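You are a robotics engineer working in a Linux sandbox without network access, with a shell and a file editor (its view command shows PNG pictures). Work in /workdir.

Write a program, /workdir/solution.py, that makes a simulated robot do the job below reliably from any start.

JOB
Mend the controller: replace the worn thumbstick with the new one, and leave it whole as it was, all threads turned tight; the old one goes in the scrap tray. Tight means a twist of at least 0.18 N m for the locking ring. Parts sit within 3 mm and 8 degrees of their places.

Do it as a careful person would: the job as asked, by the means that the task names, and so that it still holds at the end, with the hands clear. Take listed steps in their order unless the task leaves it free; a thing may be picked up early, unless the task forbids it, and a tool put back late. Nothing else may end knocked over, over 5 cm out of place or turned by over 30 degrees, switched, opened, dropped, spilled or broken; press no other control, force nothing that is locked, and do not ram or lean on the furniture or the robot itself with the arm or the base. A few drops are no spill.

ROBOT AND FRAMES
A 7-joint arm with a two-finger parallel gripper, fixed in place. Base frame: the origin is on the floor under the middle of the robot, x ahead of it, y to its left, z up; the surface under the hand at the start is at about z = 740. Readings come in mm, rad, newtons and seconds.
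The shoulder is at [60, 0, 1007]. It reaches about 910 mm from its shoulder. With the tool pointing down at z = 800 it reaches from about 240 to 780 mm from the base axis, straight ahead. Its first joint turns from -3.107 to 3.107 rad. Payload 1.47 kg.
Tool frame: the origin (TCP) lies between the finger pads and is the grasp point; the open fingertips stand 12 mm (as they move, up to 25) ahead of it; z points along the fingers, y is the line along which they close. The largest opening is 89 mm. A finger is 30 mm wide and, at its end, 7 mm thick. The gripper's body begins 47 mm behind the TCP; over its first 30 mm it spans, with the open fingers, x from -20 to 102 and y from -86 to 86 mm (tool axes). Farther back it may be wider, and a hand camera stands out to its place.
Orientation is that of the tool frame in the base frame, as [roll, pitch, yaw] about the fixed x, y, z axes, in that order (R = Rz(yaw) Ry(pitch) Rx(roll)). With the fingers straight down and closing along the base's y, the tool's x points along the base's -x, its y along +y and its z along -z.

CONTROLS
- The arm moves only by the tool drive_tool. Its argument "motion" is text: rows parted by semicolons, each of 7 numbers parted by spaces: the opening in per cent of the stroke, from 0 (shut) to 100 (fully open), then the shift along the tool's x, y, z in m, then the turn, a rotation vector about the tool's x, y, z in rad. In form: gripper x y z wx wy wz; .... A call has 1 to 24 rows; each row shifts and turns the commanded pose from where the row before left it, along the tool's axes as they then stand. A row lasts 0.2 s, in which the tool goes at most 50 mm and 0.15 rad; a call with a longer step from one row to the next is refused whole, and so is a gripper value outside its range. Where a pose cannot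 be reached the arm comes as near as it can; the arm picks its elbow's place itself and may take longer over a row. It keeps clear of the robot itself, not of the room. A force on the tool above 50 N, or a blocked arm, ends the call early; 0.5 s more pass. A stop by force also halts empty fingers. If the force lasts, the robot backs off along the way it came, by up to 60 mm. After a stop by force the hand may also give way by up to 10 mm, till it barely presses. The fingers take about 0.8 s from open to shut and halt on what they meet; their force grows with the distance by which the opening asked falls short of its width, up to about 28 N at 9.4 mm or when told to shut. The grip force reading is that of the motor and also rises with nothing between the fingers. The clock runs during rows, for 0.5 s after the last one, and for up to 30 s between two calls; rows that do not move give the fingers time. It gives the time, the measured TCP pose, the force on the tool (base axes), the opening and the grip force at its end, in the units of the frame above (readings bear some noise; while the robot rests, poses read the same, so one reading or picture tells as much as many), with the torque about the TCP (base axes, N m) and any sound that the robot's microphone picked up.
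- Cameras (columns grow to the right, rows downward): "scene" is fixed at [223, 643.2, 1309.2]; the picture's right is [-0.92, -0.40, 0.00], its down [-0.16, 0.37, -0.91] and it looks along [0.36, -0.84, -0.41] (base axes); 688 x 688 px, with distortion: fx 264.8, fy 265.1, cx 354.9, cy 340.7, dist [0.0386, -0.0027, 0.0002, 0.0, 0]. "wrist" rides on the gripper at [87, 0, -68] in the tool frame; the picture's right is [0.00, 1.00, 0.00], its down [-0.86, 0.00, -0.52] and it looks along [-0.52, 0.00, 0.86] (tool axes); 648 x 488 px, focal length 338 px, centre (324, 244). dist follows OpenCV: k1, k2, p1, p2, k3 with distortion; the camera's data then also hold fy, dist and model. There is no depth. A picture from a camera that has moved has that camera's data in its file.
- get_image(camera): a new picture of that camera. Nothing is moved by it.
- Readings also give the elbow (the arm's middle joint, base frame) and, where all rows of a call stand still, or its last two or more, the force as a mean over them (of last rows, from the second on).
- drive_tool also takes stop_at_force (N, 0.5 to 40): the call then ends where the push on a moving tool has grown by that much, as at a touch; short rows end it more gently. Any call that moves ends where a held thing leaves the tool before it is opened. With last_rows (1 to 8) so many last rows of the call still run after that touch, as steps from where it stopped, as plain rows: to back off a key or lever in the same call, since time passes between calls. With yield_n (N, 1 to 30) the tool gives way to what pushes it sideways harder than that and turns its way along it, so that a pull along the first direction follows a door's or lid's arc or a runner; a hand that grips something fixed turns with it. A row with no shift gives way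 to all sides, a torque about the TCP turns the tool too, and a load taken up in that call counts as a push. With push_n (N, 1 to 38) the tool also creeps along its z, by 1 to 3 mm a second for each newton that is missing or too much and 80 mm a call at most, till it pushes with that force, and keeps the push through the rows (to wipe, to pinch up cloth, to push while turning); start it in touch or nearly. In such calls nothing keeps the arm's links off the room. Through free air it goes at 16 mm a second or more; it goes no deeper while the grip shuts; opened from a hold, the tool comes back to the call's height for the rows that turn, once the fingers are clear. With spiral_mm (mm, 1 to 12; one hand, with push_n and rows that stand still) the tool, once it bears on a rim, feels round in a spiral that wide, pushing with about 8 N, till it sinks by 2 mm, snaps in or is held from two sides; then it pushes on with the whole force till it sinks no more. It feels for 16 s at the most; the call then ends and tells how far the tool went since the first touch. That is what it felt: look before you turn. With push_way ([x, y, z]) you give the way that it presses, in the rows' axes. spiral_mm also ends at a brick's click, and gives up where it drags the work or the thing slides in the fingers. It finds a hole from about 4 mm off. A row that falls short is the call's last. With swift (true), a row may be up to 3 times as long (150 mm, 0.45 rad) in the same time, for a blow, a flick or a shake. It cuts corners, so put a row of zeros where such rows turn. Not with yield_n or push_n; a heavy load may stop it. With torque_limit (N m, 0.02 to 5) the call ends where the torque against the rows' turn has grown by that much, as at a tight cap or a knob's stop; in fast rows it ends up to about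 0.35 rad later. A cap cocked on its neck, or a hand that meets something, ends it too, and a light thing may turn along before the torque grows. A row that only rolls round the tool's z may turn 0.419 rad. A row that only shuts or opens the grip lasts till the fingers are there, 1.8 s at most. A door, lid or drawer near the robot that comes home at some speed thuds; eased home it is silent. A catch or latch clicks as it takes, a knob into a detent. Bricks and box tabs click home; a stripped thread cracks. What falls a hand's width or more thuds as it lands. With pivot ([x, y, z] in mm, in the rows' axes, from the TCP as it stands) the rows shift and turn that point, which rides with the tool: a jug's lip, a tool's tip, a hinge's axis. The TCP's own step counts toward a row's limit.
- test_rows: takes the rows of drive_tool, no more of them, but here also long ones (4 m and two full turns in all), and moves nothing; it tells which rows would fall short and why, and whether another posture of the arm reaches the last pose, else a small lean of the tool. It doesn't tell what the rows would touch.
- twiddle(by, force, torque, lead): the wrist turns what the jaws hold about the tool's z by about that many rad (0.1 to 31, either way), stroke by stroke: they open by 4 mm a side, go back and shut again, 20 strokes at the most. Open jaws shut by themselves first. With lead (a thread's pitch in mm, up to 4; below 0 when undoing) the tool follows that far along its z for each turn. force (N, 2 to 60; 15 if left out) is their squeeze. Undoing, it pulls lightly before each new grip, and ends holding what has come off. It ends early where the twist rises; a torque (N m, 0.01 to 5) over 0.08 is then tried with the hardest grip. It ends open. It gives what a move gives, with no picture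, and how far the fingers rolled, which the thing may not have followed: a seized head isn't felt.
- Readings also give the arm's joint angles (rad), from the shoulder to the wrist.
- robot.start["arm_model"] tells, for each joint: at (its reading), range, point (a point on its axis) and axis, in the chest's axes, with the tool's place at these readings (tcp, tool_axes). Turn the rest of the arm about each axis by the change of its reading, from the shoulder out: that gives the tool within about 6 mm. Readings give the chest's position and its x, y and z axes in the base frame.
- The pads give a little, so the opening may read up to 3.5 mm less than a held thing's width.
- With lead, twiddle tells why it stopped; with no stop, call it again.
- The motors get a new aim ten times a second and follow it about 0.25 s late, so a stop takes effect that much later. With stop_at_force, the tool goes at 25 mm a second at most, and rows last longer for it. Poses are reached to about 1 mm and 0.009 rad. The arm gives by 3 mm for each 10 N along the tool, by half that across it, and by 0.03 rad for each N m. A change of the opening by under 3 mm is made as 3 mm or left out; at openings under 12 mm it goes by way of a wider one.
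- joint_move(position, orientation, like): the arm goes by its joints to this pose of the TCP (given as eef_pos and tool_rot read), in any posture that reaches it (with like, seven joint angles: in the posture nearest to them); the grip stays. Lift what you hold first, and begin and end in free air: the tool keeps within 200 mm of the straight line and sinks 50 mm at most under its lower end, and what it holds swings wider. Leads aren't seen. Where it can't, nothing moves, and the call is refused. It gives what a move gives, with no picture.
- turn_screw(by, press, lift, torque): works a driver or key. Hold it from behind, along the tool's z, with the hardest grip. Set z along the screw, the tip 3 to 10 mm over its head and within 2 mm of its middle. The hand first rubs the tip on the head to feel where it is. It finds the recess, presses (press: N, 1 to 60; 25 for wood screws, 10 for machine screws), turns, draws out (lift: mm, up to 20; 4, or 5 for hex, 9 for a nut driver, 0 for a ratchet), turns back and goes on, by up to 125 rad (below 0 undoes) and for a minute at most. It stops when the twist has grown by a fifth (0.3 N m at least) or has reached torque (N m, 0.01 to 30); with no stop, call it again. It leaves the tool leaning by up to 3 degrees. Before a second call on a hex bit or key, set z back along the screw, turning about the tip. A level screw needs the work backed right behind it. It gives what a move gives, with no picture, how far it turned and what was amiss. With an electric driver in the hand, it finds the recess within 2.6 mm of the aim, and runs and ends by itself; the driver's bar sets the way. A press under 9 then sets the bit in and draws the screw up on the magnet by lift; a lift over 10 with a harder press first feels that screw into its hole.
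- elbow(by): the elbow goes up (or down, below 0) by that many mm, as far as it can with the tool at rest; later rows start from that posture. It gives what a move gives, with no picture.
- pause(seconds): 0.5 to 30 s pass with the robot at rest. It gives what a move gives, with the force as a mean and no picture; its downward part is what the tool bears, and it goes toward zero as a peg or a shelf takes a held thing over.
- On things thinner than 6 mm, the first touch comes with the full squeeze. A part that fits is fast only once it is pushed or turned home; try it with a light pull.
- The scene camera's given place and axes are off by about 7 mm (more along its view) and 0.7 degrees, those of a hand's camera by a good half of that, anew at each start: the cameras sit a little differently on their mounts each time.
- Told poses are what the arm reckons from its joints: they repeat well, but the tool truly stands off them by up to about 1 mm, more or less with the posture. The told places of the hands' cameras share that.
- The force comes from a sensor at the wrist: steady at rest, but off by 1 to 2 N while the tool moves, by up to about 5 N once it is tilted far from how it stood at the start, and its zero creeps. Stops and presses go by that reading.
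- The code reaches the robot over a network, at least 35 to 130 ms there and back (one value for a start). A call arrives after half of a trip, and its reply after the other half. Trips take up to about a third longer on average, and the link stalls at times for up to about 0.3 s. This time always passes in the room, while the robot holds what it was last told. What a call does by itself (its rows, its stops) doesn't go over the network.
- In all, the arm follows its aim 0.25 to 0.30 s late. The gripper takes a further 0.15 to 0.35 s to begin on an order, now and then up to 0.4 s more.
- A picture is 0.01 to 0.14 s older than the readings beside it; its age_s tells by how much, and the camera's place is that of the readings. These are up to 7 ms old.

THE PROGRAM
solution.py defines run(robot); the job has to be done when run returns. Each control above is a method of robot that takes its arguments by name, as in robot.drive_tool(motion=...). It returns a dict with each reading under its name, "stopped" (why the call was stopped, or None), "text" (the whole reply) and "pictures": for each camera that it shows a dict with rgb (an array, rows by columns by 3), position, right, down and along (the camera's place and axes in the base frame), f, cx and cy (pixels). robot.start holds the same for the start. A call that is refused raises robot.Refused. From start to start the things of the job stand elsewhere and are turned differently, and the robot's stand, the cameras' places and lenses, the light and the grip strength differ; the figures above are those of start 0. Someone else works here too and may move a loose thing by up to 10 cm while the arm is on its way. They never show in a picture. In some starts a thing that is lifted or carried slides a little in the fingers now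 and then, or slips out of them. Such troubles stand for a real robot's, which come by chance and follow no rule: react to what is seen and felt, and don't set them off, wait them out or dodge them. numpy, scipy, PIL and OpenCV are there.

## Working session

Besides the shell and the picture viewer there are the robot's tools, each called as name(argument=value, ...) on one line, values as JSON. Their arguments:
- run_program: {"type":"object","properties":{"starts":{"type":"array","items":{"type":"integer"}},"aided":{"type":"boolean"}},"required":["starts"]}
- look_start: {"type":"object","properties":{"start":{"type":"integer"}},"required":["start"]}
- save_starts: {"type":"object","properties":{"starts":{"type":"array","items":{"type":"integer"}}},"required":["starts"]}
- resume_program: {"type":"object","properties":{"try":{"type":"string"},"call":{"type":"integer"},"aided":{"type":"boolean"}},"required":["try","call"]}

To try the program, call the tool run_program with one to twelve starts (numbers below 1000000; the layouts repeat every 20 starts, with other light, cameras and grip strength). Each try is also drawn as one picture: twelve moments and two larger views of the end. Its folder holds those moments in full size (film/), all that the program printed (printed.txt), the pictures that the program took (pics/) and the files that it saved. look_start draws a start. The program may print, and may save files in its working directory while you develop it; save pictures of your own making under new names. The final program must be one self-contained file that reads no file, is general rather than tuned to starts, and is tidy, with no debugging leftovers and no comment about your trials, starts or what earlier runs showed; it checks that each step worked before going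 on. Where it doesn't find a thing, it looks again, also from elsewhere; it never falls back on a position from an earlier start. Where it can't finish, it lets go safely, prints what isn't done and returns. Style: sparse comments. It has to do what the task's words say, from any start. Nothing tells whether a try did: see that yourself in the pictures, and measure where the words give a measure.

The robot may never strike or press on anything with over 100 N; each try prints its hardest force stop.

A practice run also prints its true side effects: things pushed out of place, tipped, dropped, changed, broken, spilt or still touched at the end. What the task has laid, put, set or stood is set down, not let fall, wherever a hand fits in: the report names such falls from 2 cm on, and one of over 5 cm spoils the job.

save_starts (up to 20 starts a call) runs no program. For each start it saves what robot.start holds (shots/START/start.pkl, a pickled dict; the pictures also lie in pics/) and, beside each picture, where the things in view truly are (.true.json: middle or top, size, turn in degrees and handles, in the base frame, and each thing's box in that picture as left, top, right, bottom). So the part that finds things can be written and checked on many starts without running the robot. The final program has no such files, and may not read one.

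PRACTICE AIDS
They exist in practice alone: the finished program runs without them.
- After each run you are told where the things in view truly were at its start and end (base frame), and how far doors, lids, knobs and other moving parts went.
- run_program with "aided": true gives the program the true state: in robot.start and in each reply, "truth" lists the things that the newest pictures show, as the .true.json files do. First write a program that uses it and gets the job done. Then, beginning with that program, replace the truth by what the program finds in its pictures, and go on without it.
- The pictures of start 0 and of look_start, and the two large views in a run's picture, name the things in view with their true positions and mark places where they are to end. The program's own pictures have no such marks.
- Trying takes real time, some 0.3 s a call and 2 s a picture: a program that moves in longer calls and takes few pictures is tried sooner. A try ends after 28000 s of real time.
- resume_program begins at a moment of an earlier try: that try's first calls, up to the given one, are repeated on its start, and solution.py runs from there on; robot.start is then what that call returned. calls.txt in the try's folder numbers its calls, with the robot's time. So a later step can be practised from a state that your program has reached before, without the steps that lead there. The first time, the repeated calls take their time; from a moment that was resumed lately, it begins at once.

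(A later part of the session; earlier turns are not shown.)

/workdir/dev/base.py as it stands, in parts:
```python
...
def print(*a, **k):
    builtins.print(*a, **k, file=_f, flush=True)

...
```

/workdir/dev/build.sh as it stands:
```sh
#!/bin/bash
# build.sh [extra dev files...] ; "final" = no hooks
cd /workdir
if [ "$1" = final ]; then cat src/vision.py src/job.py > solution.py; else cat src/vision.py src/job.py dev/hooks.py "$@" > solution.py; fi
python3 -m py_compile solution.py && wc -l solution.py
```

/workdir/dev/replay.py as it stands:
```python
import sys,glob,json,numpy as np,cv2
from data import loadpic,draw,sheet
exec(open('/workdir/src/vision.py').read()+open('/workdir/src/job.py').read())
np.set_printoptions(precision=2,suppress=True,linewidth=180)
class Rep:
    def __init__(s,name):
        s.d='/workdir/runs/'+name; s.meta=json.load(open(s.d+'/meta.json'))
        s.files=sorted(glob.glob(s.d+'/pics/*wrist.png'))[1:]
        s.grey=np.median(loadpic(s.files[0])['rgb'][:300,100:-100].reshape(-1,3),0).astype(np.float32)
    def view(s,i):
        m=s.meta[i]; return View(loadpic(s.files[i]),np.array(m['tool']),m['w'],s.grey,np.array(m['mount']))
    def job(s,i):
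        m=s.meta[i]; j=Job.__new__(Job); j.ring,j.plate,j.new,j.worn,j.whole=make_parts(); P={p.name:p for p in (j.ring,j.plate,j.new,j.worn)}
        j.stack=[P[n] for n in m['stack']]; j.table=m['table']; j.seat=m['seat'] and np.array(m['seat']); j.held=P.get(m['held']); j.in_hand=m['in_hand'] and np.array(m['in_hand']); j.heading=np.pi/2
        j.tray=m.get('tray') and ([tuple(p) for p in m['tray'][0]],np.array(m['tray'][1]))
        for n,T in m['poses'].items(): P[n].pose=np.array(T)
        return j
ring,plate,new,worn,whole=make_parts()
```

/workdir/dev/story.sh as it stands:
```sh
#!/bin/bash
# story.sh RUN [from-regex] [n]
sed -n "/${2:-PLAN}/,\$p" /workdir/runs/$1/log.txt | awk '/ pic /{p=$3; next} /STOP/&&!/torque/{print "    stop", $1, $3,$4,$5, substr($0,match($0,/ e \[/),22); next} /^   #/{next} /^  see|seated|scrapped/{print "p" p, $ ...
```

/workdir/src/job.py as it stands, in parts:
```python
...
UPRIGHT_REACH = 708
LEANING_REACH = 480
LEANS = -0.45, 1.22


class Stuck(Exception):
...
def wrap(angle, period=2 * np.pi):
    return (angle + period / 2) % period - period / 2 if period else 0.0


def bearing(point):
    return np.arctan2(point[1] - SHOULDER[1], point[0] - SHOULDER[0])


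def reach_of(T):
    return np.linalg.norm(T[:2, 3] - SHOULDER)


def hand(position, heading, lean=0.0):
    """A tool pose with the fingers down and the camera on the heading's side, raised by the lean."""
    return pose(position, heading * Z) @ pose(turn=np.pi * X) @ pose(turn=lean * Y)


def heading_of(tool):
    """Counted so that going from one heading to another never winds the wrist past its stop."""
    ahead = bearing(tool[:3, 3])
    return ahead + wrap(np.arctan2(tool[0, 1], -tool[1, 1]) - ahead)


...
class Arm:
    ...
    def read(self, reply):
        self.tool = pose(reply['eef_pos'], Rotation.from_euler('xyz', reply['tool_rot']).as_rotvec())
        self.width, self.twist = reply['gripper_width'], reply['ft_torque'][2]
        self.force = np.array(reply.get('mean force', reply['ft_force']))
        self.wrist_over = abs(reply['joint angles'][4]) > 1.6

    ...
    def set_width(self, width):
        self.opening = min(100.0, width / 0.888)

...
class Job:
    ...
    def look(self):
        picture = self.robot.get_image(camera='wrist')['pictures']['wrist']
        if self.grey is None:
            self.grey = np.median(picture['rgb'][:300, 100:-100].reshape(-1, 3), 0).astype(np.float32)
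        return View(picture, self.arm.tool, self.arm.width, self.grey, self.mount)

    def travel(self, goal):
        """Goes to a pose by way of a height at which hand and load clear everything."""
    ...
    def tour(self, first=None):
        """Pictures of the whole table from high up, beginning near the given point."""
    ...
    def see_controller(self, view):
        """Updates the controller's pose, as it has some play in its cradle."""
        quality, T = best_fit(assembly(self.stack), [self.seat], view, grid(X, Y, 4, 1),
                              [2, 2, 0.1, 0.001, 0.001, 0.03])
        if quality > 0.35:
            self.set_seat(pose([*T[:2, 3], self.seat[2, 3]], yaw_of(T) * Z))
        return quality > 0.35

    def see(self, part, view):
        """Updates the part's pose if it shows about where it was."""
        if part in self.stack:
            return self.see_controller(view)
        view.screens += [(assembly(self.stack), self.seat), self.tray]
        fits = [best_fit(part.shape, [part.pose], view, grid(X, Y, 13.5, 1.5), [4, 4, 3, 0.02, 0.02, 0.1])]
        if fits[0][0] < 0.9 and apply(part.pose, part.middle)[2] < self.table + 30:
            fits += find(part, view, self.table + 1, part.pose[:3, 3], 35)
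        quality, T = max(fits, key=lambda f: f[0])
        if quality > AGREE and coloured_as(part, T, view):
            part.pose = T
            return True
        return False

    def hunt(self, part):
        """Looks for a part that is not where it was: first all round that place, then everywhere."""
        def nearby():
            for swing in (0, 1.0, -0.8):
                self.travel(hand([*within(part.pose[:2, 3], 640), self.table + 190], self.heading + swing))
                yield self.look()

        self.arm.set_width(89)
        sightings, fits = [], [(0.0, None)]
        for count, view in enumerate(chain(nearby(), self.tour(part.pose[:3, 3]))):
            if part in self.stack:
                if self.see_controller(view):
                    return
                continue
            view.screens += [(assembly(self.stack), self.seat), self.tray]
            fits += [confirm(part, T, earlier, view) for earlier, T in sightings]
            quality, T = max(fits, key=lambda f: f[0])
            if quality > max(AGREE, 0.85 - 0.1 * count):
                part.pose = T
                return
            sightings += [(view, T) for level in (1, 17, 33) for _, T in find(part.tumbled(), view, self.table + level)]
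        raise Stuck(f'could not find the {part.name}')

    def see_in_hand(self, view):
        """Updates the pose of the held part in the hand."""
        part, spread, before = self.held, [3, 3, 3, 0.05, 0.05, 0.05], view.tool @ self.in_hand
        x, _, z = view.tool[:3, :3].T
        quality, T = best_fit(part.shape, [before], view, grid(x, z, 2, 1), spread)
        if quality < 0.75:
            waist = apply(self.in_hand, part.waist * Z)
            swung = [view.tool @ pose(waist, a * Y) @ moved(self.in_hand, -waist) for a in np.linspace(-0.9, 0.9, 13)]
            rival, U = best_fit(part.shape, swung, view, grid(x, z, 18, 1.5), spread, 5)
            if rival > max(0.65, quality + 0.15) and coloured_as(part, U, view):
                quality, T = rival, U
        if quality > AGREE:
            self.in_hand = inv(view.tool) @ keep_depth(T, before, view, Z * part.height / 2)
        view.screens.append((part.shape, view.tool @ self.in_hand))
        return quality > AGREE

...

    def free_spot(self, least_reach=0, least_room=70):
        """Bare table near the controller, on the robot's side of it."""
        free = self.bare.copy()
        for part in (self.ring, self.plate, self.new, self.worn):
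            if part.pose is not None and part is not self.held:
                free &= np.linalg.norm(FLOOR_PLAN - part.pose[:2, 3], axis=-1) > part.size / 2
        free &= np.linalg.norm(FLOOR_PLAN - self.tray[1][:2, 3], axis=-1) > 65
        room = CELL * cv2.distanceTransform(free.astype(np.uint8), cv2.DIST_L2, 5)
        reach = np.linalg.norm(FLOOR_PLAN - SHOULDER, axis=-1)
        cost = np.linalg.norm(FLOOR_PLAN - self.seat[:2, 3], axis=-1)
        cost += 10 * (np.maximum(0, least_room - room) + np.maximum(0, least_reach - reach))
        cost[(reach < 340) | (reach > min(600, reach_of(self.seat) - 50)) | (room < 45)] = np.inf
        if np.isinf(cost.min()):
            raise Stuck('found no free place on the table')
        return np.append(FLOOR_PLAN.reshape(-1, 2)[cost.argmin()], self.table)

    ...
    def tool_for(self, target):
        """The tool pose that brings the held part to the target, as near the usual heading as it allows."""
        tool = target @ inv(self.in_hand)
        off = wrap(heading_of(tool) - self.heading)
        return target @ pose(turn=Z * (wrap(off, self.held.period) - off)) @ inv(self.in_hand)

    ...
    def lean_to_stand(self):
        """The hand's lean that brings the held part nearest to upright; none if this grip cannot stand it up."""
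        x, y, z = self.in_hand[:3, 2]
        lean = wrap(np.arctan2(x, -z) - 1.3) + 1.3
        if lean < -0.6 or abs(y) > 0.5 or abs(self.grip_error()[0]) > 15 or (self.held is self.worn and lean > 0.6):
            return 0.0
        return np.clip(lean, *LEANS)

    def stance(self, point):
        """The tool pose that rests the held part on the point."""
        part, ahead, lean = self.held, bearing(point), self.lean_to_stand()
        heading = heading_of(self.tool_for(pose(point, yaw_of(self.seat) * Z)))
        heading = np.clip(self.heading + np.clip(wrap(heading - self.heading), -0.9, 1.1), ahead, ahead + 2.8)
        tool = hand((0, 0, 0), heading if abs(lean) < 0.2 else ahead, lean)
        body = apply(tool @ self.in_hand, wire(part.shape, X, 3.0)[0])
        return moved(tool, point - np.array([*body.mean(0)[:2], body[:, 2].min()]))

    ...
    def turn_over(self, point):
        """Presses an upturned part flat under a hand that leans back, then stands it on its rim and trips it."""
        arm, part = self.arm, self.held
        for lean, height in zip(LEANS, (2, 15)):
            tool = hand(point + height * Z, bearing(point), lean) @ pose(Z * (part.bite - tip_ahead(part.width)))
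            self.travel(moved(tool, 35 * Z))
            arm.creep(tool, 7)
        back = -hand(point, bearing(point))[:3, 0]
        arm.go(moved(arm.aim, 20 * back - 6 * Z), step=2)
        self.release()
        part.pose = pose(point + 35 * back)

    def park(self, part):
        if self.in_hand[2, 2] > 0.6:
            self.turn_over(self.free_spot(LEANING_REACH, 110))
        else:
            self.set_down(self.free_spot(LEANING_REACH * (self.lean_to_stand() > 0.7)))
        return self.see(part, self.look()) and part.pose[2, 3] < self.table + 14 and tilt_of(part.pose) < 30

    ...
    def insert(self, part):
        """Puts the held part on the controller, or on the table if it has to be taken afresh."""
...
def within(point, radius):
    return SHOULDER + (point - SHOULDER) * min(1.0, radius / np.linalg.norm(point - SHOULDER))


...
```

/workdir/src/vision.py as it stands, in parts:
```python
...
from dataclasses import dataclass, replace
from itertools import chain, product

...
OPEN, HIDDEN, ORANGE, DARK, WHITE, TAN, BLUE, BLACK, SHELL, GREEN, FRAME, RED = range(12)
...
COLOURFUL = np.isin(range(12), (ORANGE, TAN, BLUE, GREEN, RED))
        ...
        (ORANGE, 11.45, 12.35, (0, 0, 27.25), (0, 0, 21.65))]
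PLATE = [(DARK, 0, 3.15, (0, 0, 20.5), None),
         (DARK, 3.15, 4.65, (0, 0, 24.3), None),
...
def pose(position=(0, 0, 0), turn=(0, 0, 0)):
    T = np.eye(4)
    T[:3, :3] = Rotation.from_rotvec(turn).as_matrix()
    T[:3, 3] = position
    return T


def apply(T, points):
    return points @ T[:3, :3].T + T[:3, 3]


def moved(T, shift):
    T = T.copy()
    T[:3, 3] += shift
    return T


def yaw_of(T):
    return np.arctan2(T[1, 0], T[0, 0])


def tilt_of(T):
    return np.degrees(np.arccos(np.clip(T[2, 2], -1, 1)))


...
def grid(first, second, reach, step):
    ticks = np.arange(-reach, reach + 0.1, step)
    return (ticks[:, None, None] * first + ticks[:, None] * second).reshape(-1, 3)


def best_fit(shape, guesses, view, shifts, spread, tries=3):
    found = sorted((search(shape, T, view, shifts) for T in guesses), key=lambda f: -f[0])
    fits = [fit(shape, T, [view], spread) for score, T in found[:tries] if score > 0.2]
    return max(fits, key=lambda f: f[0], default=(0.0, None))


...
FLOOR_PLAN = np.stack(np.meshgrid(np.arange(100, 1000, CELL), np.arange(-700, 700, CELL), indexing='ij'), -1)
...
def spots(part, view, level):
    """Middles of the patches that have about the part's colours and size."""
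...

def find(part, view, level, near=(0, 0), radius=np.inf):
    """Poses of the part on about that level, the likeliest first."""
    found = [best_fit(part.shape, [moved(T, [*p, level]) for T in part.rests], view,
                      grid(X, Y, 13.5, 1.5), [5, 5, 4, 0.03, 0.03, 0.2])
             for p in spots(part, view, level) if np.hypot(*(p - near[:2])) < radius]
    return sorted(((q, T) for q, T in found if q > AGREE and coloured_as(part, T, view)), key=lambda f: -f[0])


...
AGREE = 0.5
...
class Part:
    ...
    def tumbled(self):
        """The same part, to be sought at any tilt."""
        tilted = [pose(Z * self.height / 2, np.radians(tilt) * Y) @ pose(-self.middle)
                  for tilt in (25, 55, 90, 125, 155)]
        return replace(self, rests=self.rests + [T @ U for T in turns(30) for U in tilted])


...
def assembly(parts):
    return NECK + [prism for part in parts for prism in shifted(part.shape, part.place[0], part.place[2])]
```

```bash
cd /workdir && cat > dev/ed.py <<'E'
class F:
    def __init__(s,p): s.p='/workdir/'+p; s.t=open(s.p).read()
    def rep(s,a,b):
        assert s.t.count(a)==1,(s.t.count(a),a); s.t=s.t.replace(a,b); s.save()
    def between(s,a,b,new):
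        i=s.t.index(a); k=s.t.index(b,i); s.t=s.t[:i]+new+s.t[k:]; s.save()
    def save(s): open(s.p,'w').write(s.t)
v=F('src/vision.py'); j=F('src/job.py'); h=F('dev/hooks.py')
E
python3 - <<'E'
import sys; sys.path.insert(0,'dev')
from ed import *
v.rep("PLATE = [(DARK, 0, 3.15,","PLATE = [(BLACK, -0.05, 0, (0, 0, 18.5), None),\n         (DARK, 0, 3.15,")
j.rep("LEANING_REACH = 480\nLEANS = -0.45, 1.22\n","LEANS = -0.45, 1.22\nASIDE = 1.5     # from the bearing: a hand that leans far must point sideways, or the wrist meets the table\n")
j.rep("def free_spot(self, least_reach=0, least_room=70):","def free_spot(self, wanted=70):")
j.rep('''        cost = np.linalg.norm(FLOOR_PLAN - self.seat[:2, 3], axis=-1)
        cost += 10 * (np.maximum(0, least_room - room) + np.maximum(0, least_reach - reach))
''','''        cost = np.linalg.norm(FLOOR_PLAN - self.seat[:2, 3], axis=-1) + 10 * np.maximum(0, wanted - room)
''')
j.between("        heading = heading_of(self.tool_for(pose(point","        body = apply(",'''        if lean > 0.7:
            heading = ahead + ASIDE
        elif abs(lean) > 0.2:
            heading = np.clip(heading_of(self.arm.aim), ahead - 0.7, ahead + 0.7)
        else:
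            heading = heading_of(self.tool_for(pose(point, yaw_of(self.seat) * Z)))
            heading = np.clip(self.heading + np.clip(wrap(heading - self.heading), -0.9, 1.1), ahead, ahead + 2.8)
        tool = hand((0, 0, 0), heading, lean)
''')
j.rep('''        arm, part = self.arm, self.held
        for lean, height in zip(LEANS, (2, 15)):
            tool = hand(point + height * Z, bearing(point), lean)''','''        arm, part, heading = self.arm, self.held, bearing(point) + ASIDE
        for lean, height in zip(LEANS, (2, 15)):
            tool = hand(point + height * Z, heading, lean)''')
j.rep("back = -hand(point, bearing(point))[:3, 0]","back = -hand(point, heading)[:3, 0]")
j.rep("self.free_spot(LEANING_REACH, 110)","self.free_spot(120)")
j.rep("self.free_spot(LEANING_REACH * (self.lean_to_stand() > 0.7))","self.free_spot(120 if self.lean_to_stand() > 0.7 else 70)")
j.between("    def hunt(self, part):","    def see_in_hand",'''    def search_views(self, point):
        """Pictures from all round the point, then of the whole table."""
        self.arm.set_width(89)
        for swing in (0, 1.1, -0.9):
            self.travel(hand([*within(point[:2], 620), self.table + 190], self.heading + swing) @ pose(40 * X))
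            yield self.look()
        yield from self.tour(point)

    def hunt(self, part):
        """Finds a part that is not where it was; two views have to agree on it."""
        sightings, quality, sure = [], AGREE, 0.65 if COLOURFUL[part.colours[0]] else 0.8
        for view in self.search_views(part.pose[:3, 3]):
            if part in self.stack:
                if self.see_controller(view):
                    return
                continue
            view.screens += [(assembly(self.stack), self.seat), self.tray]
            for q, T in (confirm(part, T, earlier, view) for earlier, T in sightings):
                if q > quality and 280 < reach_of(T) < 830:
                    quality, part.pose = q, T
            if quality > sure:
                return
            sightings += [(view, T) for level in (1, 17, 33)
                          for _, T in find(part.tumbled(), view, self.table + level, view.tool[:3, 3], 250)]
        if quality == AGREE:
            raise Stuck(f'could not find the {part.name}')

''')
v.rep("from itertools import chain, product","from itertools import product")
E
export OMP_NUM_THREADS=1 OPENBLAS_NUM_THREADS=1; python3 - <<'E'
import sys,time; sys.path.insert(0,'dev')
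from replay import *
for name,rng in (('026_start5',range(34,52)),('026_start3',range(8,22))):
  r=Rep(name)
  for i in rng:
    m=r.meta[i]; t=[t for t in m['truth'] if t['name']=='face plate' and 'centre' in t]
    if not t or m['held'] or 'face plate' in m['stack']: continue
    j=r.job(i); v=r.view(i); v.screens+=[(assembly(j.stack),j.seat),j.tray]
    f=find(j.plate,v,j.table+1,np.array(t[0]['centre']),35)
    print(i,t[0]['tilt'],round(np.linalg.norm(v.camera[:3,3]-t[0]['centre'])),[(round(float(q),2),round(tilt_of(T)),np.round(apply(T,9*Z)-t[0]['centre']).tolist()) for q,T in f[:2]])
E
```

```text
34 175 162 [(0.88, 176, [1.0, -0.0, 1.0]), (0.87, 176, [0.0, -0.0, 1.0])]
35 175 122 []
36 176 196 [(0.95, 176, [-1.0, -1.0, 2.0]), (0.95, 176, [-1.0, -1.0, 2.0])]
37 176 170 [(0.95, 177, [-0.0, 1.0, 1.0])]
38 176 271 [(1.0, 177, [1.0, -0.0, 3.0])]
39 176 312 [(0.92, 176, [-1.0, 0.0, 2.0])]
40 175 321 [(0.87, 177, [-1.0, -0.0, 3.0])]
41 175 458 [(0.93, 176, [-0.0, -0.0, 4.0])]
42 175 168 [(0.74, 176, [-1.0, -1.0, 2.0])]
43 175 266 [(0.94, 178, [0.0, -1.0, 2.0])]
44 175 264 [(0.96, 179, [1.0, -1.0, 1.0])]
45 175 162 [(0.87, 177, [-0.0, -0.0, 2.0])]
46 175 161 [(0.89, 177, [-0.0, -0.0, 1.0])]
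47 175 123 [(0.57, 176, [-0.0, 1.0, 2.0]), (0.56, 176, [-0.0, 1.0, 2.0])]
48 176 185 [(0.94, 176, [-1.0, -1.0, 2.0]), (0.94, 176, [-1.0, -1.0, 2.0])]
49 176 177 [(0.84, 177, [0.0, 0.0, 2.0])]
50 176 169 [(0.93, 177, [0.0, -0.0, 1.0])]
51 176 138 [(0.6, 177, [-0.0, 1.0, 1.0]), (0.59, 177, [-0.0, 1.0, 1.0])]
18 0 263 [(1.0, 0, [0.0, -0.0, 1.0])]
19 0 265 [(1.0, 0, [-0.0, -0.0, 1.0])]
20 0 162 []
21 0 124 [(0.67, 0, [-0.0, -0.0, 0.0])]
```

```bash
cd /workdir && dev/story.sh 026_start3 'PICK face' 400 140 | grep -A8 '^p19\|^p20' | head -10; grep -h 'see face plate' runs/021_start*/log.txt | sed 's/.*True \[//; s/\].*//' | cut -d, -f1 | sort | head -8 | tr '\n' ' '; sed -i 's/^SEED, DROPS = .*/SEED, DROPS = 2, 4/' dev/x_drop.py; dev/build.sh dev/x_drop.py
```

```text
p20 see plate True [0.89] ('[510.8 301.8 740.3] y2.6 t0.1', 'ERR [-0.3 -0.2 0.3] yaw -0.4 tilt 0.1/0')
 reach_down True [] 0.9
p21 see plate True [0.67, 0.67] ('[510.9 301.7 740.4] y2.4 t0.3', 'ERR [-0. -0.3 0.4] yaw -0.6 tilt 0.3/0')
 hold plate [] (([-0.6, 0. , 0.5]), 'ERR [-0. -0.3 0.3] yaw -0.6 tilt 0.3/0')
PARK plate
PROVOKED [510.6 301.7 825.5]
!! park plate Dropped 
HUNT plate
 confirm 1.00 [492.8 294. 740.5] y3.3 t0.8 ERR [0.8 0.1 0.5] yaw -0.7 tilt 0.8/0
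0.0 0.0 0.0 0.76 0.77 0.79 0.81 0.81 1252 solution.py
```

```bash
cd /workdir && python3 - <<'E'
import sys; sys.path.insert(0,'dev')
from ed import *
v.between("def find(part, view, level","    return sorted(((q, T)",'''def fit_at(part, view, point):
    """The best of the ways in which the part could lie near the point."""
    return best_fit(part.shape, [moved(T, point) for T in part.rests], view, grid(X, Y, 13.5, 1.5),
                    [5, 5, 4, 0.03, 0.03, 0.2])


def find(part, view, level, near=(0, 0), radius=np.inf):
    """Poses of the part on about that level, the likeliest first."""
    found = [fit_at(part, view, [*p, level]) for p in spots(part, view, level) if np.hypot(*(p - near[:2])) < radius]
''')
j.rep('''        if fits[0][0] < 0.9 and apply(part.pose, part.middle)[2] < self.table + 30:
            fits += find(part, view, self.table + 1, part.pose[:3, 3], 35)
''','''        x, y, z = apply(part.pose, part.middle)
        if fits[0][0] < 0.9 and z < self.table + 30:
            fits.append(fit_at(part, view, [x, y, self.table + 1]))
''')
E
dev/build.sh dev/x_drop.py
```

```text
1257 solution.py
```

run_program(starts=[2,5,9,11,12,13,14,15,16,17,18,19], aided=true)

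```text
start 2: the program ran to its end; ended at 2195 s after 541 calls; force stops 0; side effects: none; picture: runs/027_start2/film.png
truly, at the start (base frame, mm): new thumbstick middle [614.0, 376.0, 759.0], turned -75.0 degrees; face plate middle [725.0, 200.0, 784.0], turned -90.0 degrees; locking ring middle [725.0, 200.0, 777.0], turned -90.0 degrees; worn thumbstick middle [730.0, 200.0, 785.0], turned -90.0 degrees; scrap tray top [725.0, -20.0, 744.0], turned -90.0 degrees; spares tray middle [614.0, 376.0, 746.0], turned -81.0 degrees; controller body middle [687.0, 200.0, 763.0], turned -90.0 degrees
truly, at the end (base frame, mm): new thumbstick middle [729.0, 200.0, 785.0], turned -89.0 degrees; face plate middle [587.0, 184.0, 759.0], turned -84.0 degrees; locking ring middle [605.0, 70.0, 746.0], turned -33.0 degrees; worn thumbstick middle [725.0, -21.0, 759.0], turned -89.0 degrees; scrap tray top [725.0, -20.0, 744.0], turned -90.0 degrees; spares tray middle [614.0, 376.0, 746.0], turned -81.0 degrees; controller body middle [686.0, 200.0, 763.0], turned -90.0 degrees
Stopped: could not take the face plate. Not done: put the face plate back; screw the locking ring tight; leave the worn thumbstick in the scrap tray.

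start 5: the program ran to its end; ended at 354 s after 155 calls; force stops 0; side effects: none; picture: runs/027_start5/film.png
truly, at the start (base frame, mm): new thumbstick middle [601.0, 295.0, 759.0], turned -51.0 degrees; face plate middle [675.0, 150.0, 784.0], turned -90.0 degrees; locking ring middle [675.0, 150.0, 777.0], turned -90.0 degrees; worn thumbstick middle [680.0, 150.0, 785.0], turned -90.0 degrees; scrap tray top [675.0, -70.0, 744.0], turned -90.0 degrees; controller body middle [637.0, 150.0, 763.0], turned -90.0 degrees; scrap tray middle [675.0, -70.0, 752.0], turned -90.0 degrees; spares tray middle [601.0, 295.0, 746.0], turned -57.0 degrees
truly, at the end (base frame, mm): new thumbstick middle [599.0, 297.0, 759.0], turned -52.0 degrees; face plate middle [358.0, 136.0, 748.0], turned -96.0 degrees; locking ring middle [566.0, 15.0, 746.0], turned 120.0 degrees; worn thumbstick middle [680.0, 150.0, 785.0], turned -88.0 degrees; scrap tray top [675.0, -71.0, 744.0], turned -91.0 degrees; controller body middle [637.0, 150.0, 763.0], turned -89.0 degrees; scrap tray middle [675.0, -71.0, 752.0], turned -91.0 degrees; spares tray middle [599.0, 297.0, 746.0], turned -58.0 degrees; leaflet middle [864.0, 158.0, 873.0], turned -91.0 degrees
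Stopped: the arm was stopped on its way. Not done: take off the face plate; take out the worn thumbstick; fit the new thumbstick; put the face plate back; screw the locking ring tight; leave the worn thumbstick in the scrap tray.

start 9: the program ran to its end; ended at 394 s after 228 calls; force stops 0; side effects: none; picture: runs/027_start9/film.png
truly, at the start (base frame, mm): new thumbstick middle [569.0, 348.0, 759.0], turned -57.0 degrees; face plate middle [625.0, 100.0, 784.0], turned -90.0 degrees; locking ring middle [625.0, 100.0, 777.0], turned -90.0 degrees; worn thumbstick middle [630.0, 100.0, 785.0], turned -90.0 degrees; scrap tray top [625.0, -120.0, 744.0], turned -90.0 degrees; controller body middle [587.0, 100.0, 763.0], turned -90.0 degrees
truly, at the end (base frame, mm): new thumbstick middle [629.0, 99.0, 785.0], turned -92.0 degrees; face plate middle [624.0, 99.0, 784.0], turned -91.0 degrees; locking ring middle [624.0, 99.0, 777.0], turned -179.0 degrees; worn thumbstick middle [624.0, -121.0, 759.0], turned -89.0 degrees; scrap tray top [625.0, -120.0, 744.0], turned -90.0 degrees; scrap tray middle [625.0, -120.0, 752.0], turned -90.0 degrees; controller body middle [586.0, 100.0, 763.0], turned -92.0 degrees; leaflet middle [796.0, 77.0, 873.0], turned -93.0 degrees
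The controller is mended.

start 11: the program ran to its end; ended at 383 s after 220 calls; force stops 0; side effects: none; picture: runs/027_start11/film.png
truly, at the start (base frame, mm): new thumbstick middle [667.0, 364.0, 759.0], turned -121.0 degrees; face plate middle [725.0, 200.0, 784.0], turned -90.0 degrees; locking ring middle [725.0, 200.0, 777.0], turned -90.0 degrees; worn thumbstick middle [730.0, 200.0, 785.0], turned -90.0 degrees; scrap tray top [725.0, -20.0, 744.0], turned -90.0 degrees; controller body middle [687.0, 200.0, 763.0], turned -90.0 degrees; spares tray middle [667.0, 364.0, 746.0], turned -127.0 degrees
truly, at the end (base frame, mm): new thumbstick middle [731.0, 200.0, 785.0], turned -91.0 degrees; face plate middle [726.0, 200.0, 784.0], turned -92.0 degrees; locking ring middle [726.0, 200.0, 777.0], turned -50.0 degrees; worn thumbstick middle [726.0, -22.0, 759.0], turned -89.0 degrees; scrap tray top [725.0, -20.0, 744.0], turned -90.0 degrees; scrap tray middle [725.0, -20.0, 752.0], turned -90.0 degrees; controller body middle [688.0, 201.0, 763.0], turned -92.0 degrees
The controller is mended.

start 12: the program ran to its end; ended at 425 s after 247 calls; force stops 0; side effects: none; picture: runs/027_start12/film.png
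truly, at the start (base frame, mm): new thumbstick middle [733.0, 445.0, 759.0], turned -55.0 degrees; face plate middle [675.0, 200.0, 784.0], turned -90.0 degrees; locking ring middle [675.0, 200.0, 777.0], turned -90.0 degrees; worn thumbstick middle [680.0, 200.0, 785.0], turned -90.0 degrees; scrap tray top [675.0, -20.0, 744.0], turned -90.0 degrees; controller body middle [637.0, 200.0, 763.0], turned -90.0 degrees; scrap tray middle [675.0, -20.0, 752.0], turned -90.0 degrees
truly, at the end (base frame, mm): new thumbstick middle [680.0, 199.0, 785.0], turned -92.0 degrees; face plate middle [675.0, 199.0, 784.0], turned -92.0 degrees; locking ring middle [675.0, 199.0, 777.0], turned -49.0 degrees; worn thumbstick middle [674.0, -20.0, 759.0], turned -90.0 degrees; scrap tray top [675.0, -20.0, 744.0], turned -90.0 degrees; scrap tray middle [675.0, -20.0, 752.0], turned -90.0 degrees; controller body middle [637.0, 201.0, 763.0], turned -92.0 degrees
The controller is mended.

start 13: the program ran to its end; ended at 271 s after 140 calls; force stops 1, the hardest at 62 N; side effects: none; picture: runs/027_start13/film.png
truly, at the start (base frame, mm): new thumbstick middle [669.0, 284.0, 759.0], turned -89.0 degrees; face plate middle [675.0, 150.0, 784.0], turned -90.0 degrees; locking ring middle [675.0, 150.0, 777.0], turned -90.0 degrees; worn thumbstick middle [680.0, 150.0, 785.0], turned -90.0 degrees; scrap tray top [675.0, -70.0, 744.0], turned -90.0 degrees; controller body middle [637.0, 150.0, 763.0], turned -90.0 degrees; spares tray middle [669.0, 284.0, 746.0], turned -95.0 degrees; scrap tray middle [675.0, -70.0, 752.0], turned -90.0 degrees
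truly, at the end (base frame, mm): new thumbstick middle [669.0, 284.0, 759.0], turned -89.0 degrees; face plate middle [676.0, 151.0, 784.0], turned -86.0 degrees; locking ring middle [502.0, 313.0, 768.0], turned 31.0 degrees; worn thumbstick middle [680.0, 151.0, 785.0], turned -89.0 degrees; scrap tray top [677.0, -70.0, 744.0], turned -90.0 degrees; controller body middle [638.0, 149.0, 763.0], turned -89.0 degrees; spares tray middle [669.0, 284.0, 746.0], turned -95.0 degrees
Stopped: the arm was stopped on its way. Not done: lay the locking ring aside; take off the face plate; take out the worn thumbstick; fit the new thumbstick; put the face plate back; screw the locking ring tight; leave the worn thumbstick in the scrap tray.

start 14: the program ran to its end; ended at 546 s after 314 calls; force stops 0; side effects: none; picture: runs/027_start14/film.png
truly, at the start (base frame, mm): new thumbstick middle [670.0, 332.0, 759.0], turned -78.0 degrees; face plate middle [675.0, 200.0, 784.0], turned -90.0 degrees; locking ring middle [675.0, 200.0, 777.0], turned -90.0 degrees; worn thumbstick middle [680.0, 200.0, 785.0], turned -90.0 degrees; scrap tray top [675.0, -20.0, 744.0], turned -90.0 degrees; scrap tray middle [675.0, -20.0, 752.0], turned -90.0 degrees; controller body middle [637.0, 200.0, 763.0], turned -90.0 degrees
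truly, at the end (base frame, mm): new thumbstick middle [680.0, 200.0, 785.0], turned -92.0 degrees; face plate middle [676.0, 199.0, 784.0], turned -92.0 degrees; locking ring middle [675.0, 200.0, 777.0], turned -49.0 degrees; worn thumbstick middle [674.0, -23.0, 753.0], turned 85.0 degrees; scrap tray top [676.0, -20.0, 744.0], turned -90.0 degrees; scrap tray middle [676.0, -20.0, 752.0], turned -90.0 degrees; controller body middle [637.0, 201.0, 763.0], turned -92.0 degrees
The controller is mended.

start 15: the program ran to its end; ended at 365 s after 204 calls; force stops 0; side effects: none; picture: runs/027_start15/film.png
truly, at the start (base frame, mm): new thumbstick middle [525.0, 412.0, 759.0], turned -80.0 degrees; face plate middle [625.0, 200.0, 784.0], turned -90.0 degrees; locking ring middle [625.0, 200.0, 777.0], turned -90.0 degrees; worn thumbstick middle [630.0, 200.0, 785.0], turned -90.0 degrees; scrap tray top [625.0, -20.0, 744.0], turned -90.0 degrees; scrap tray middle [625.0, -20.0, 752.0], turned -90.0 degrees
truly, at the end (base frame, mm): new thumbstick middle [629.0, 200.0, 785.0], turned -93.0 degrees; face plate middle [624.0, 200.0, 784.0], turned -94.0 degrees; locking ring middle [625.0, 200.0, 777.0], turned -46.0 degrees; worn thumbstick middle [625.0, -21.0, 759.0], turned -89.0 degrees; scrap tray top [625.0, -20.0, 744.0], turned -90.0 degrees; scrap tray middle [625.0, -20.0, 752.0], turned -90.0 degrees; controller body middle [587.0, 201.0, 763.0], turned -92.0 degrees
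The controller is mended.

start 16: the program ran to its end; ended at 461 s after 280 calls; force stops 0; side effects: none; picture: runs/027_start16/film.png
truly, at the start (base frame, mm): new thumbstick middle [654.0, 386.0, 759.0], turned -74.0 degrees; face plate middle [625.0, 200.0, 784.0], turned -90.0 degrees; locking ring middle [625.0, 200.0, 777.0], turned -90.0 degrees; worn thumbstick middle [630.0, 200.0, 785.0], turned -90.0 degrees; scrap tray top [625.0, -20.0, 744.0], turned -90.0 degrees; controller body middle [587.0, 200.0, 763.0], turned -90.0 degrees; spares tray middle [654.0, 386.0, 746.0], turned -80.0 degrees
truly, at the end (base frame, mm): new thumbstick middle [629.0, 199.0, 785.0], turned -92.0 degrees; face plate middle [624.0, 199.0, 784.0], turned -92.0 degrees; locking ring middle [624.0, 199.0, 777.0], turned -43.0 degrees; worn thumbstick middle [624.0, -21.0, 759.0], turned -102.0 degrees; scrap tray top [625.0, -20.0, 744.0], turned -90.0 degrees; scrap tray middle [625.0, -20.0, 752.0], turned -90.0 degrees; controller body middle [586.0, 201.0, 763.0], turned -92.0 degrees
The controller is mended.

start 17: the program ran to its end; ended at 4078 s after 1125 calls; force stops 0; side effects: hc shell was pushed out of place; picture: runs/027_start17/film.png
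truly, at the start (base frame, mm): new thumbstick middle [632.0, 429.0, 759.0], turned -51.0 degrees; face plate middle [625.0, 200.0, 784.0], turned -90.0 degrees; locking ring middle [625.0, 200.0, 777.0], turned -90.0 degrees; worn thumbstick middle [630.0, 200.0, 785.0], turned -90.0 degrees; scrap tray top [625.0, -20.0, 744.0], turned -90.0 degrees; controller body middle [587.0, 200.0, 763.0], turned -90.0 degrees; spares tray middle [632.0, 429.0, 746.0], turned -57.0 degrees
truly, at the end (base frame, mm): new thumbstick middle [525.0, 387.0, 749.0], turned 125.0 degrees; face plate middle [487.0, 801.0, 748.0], turned 179.0 degrees; locking ring middle [513.0, 64.0, 746.0], turned -28.0 degrees; worn thumbstick middle [625.0, -23.0, 759.0], turned -180.0 degrees; scrap tray top [625.0, -21.0, 744.0], turned -90.0 degrees
Stopped: could not take the face plate. Not done: put the face plate back; screw the locking ring tight; leave the worn thumbstick in the scrap tray.

start 18: the program ran to its end; ended at 458 s after 243 calls; force stops 0; side effects: none; picture: runs/027_start18/film.png
truly, at the start (base frame, mm): new thumbstick middle [653.0, 331.0, 759.0], turned -46.0 degrees; face plate middle [625.0, 200.0, 784.0], turned -90.0 degrees; locking ring middle [625.0, 200.0, 777.0], turned -90.0 degrees; worn thumbstick middle [630.0, 200.0, 785.0], turned -90.0 degrees; scrap tray top [625.0, -20.0, 744.0], turned -90.0 degrees; scrap tray middle [625.0, -20.0, 752.0], turned -90.0 degrees; controller body middle [587.0, 200.0, 763.0], turned -90.0 degrees
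truly, at the end (base frame, mm): new thumbstick middle [629.0, 199.0, 785.0], turned -92.0 degrees; face plate middle [624.0, 199.0, 784.0], turned -92.0 degrees; locking ring middle [624.0, 199.0, 777.0], turned -43.0 degrees; worn thumbstick middle [625.0, -22.0, 759.0], turned -90.0 degrees; scrap tray top [625.0, -20.0, 744.0], turned -90.0 degrees; scrap tray middle [625.0, -20.0, 752.0], turned -90.0 degrees; controller body middle [586.0, 201.0, 763.0], turned -92.0 degrees; leaflet middle [846.0, 184.0, 873.0], turned -93.0 degrees
The controller is mended.

start 19: the program ran to its end; ended at 466 s after 253 calls; force stops 0; side effects: none; picture: runs/027_start19/film.png
truly, at the start (base frame, mm): new thumbstick middle [676.0, 446.0, 759.0], turned -104.0 degrees; face plate middle [725.0, 200.0, 784.0], turned -90.0 degrees; locking ring middle [725.0, 200.0, 777.0], turned -90.0 degrees; worn thumbstick middle [730.0, 200.0, 785.0], turned -90.0 degrees; scrap tray top [725.0, -20.0, 744.0], turned -90.0 degrees
truly, at the end (base frame, mm): new thumbstick middle [729.0, 199.0, 785.0], turned -92.0 degrees; face plate middle [724.0, 199.0, 784.0], turned -92.0 degrees; locking ring middle [724.0, 199.0, 777.0], turned -126.0 degrees; worn thumbstick middle [724.0, -22.0, 759.0], turned -90.0 degrees; scrap tray top [725.0, -20.0, 744.0], turned -90.0 degrees; scrap tray middle [725.0, -20.0, 752.0], turned -90.0 degrees; controller body middle [686.0, 200.0, 763.0], turned -92.0 degrees
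The controller is mended.
```

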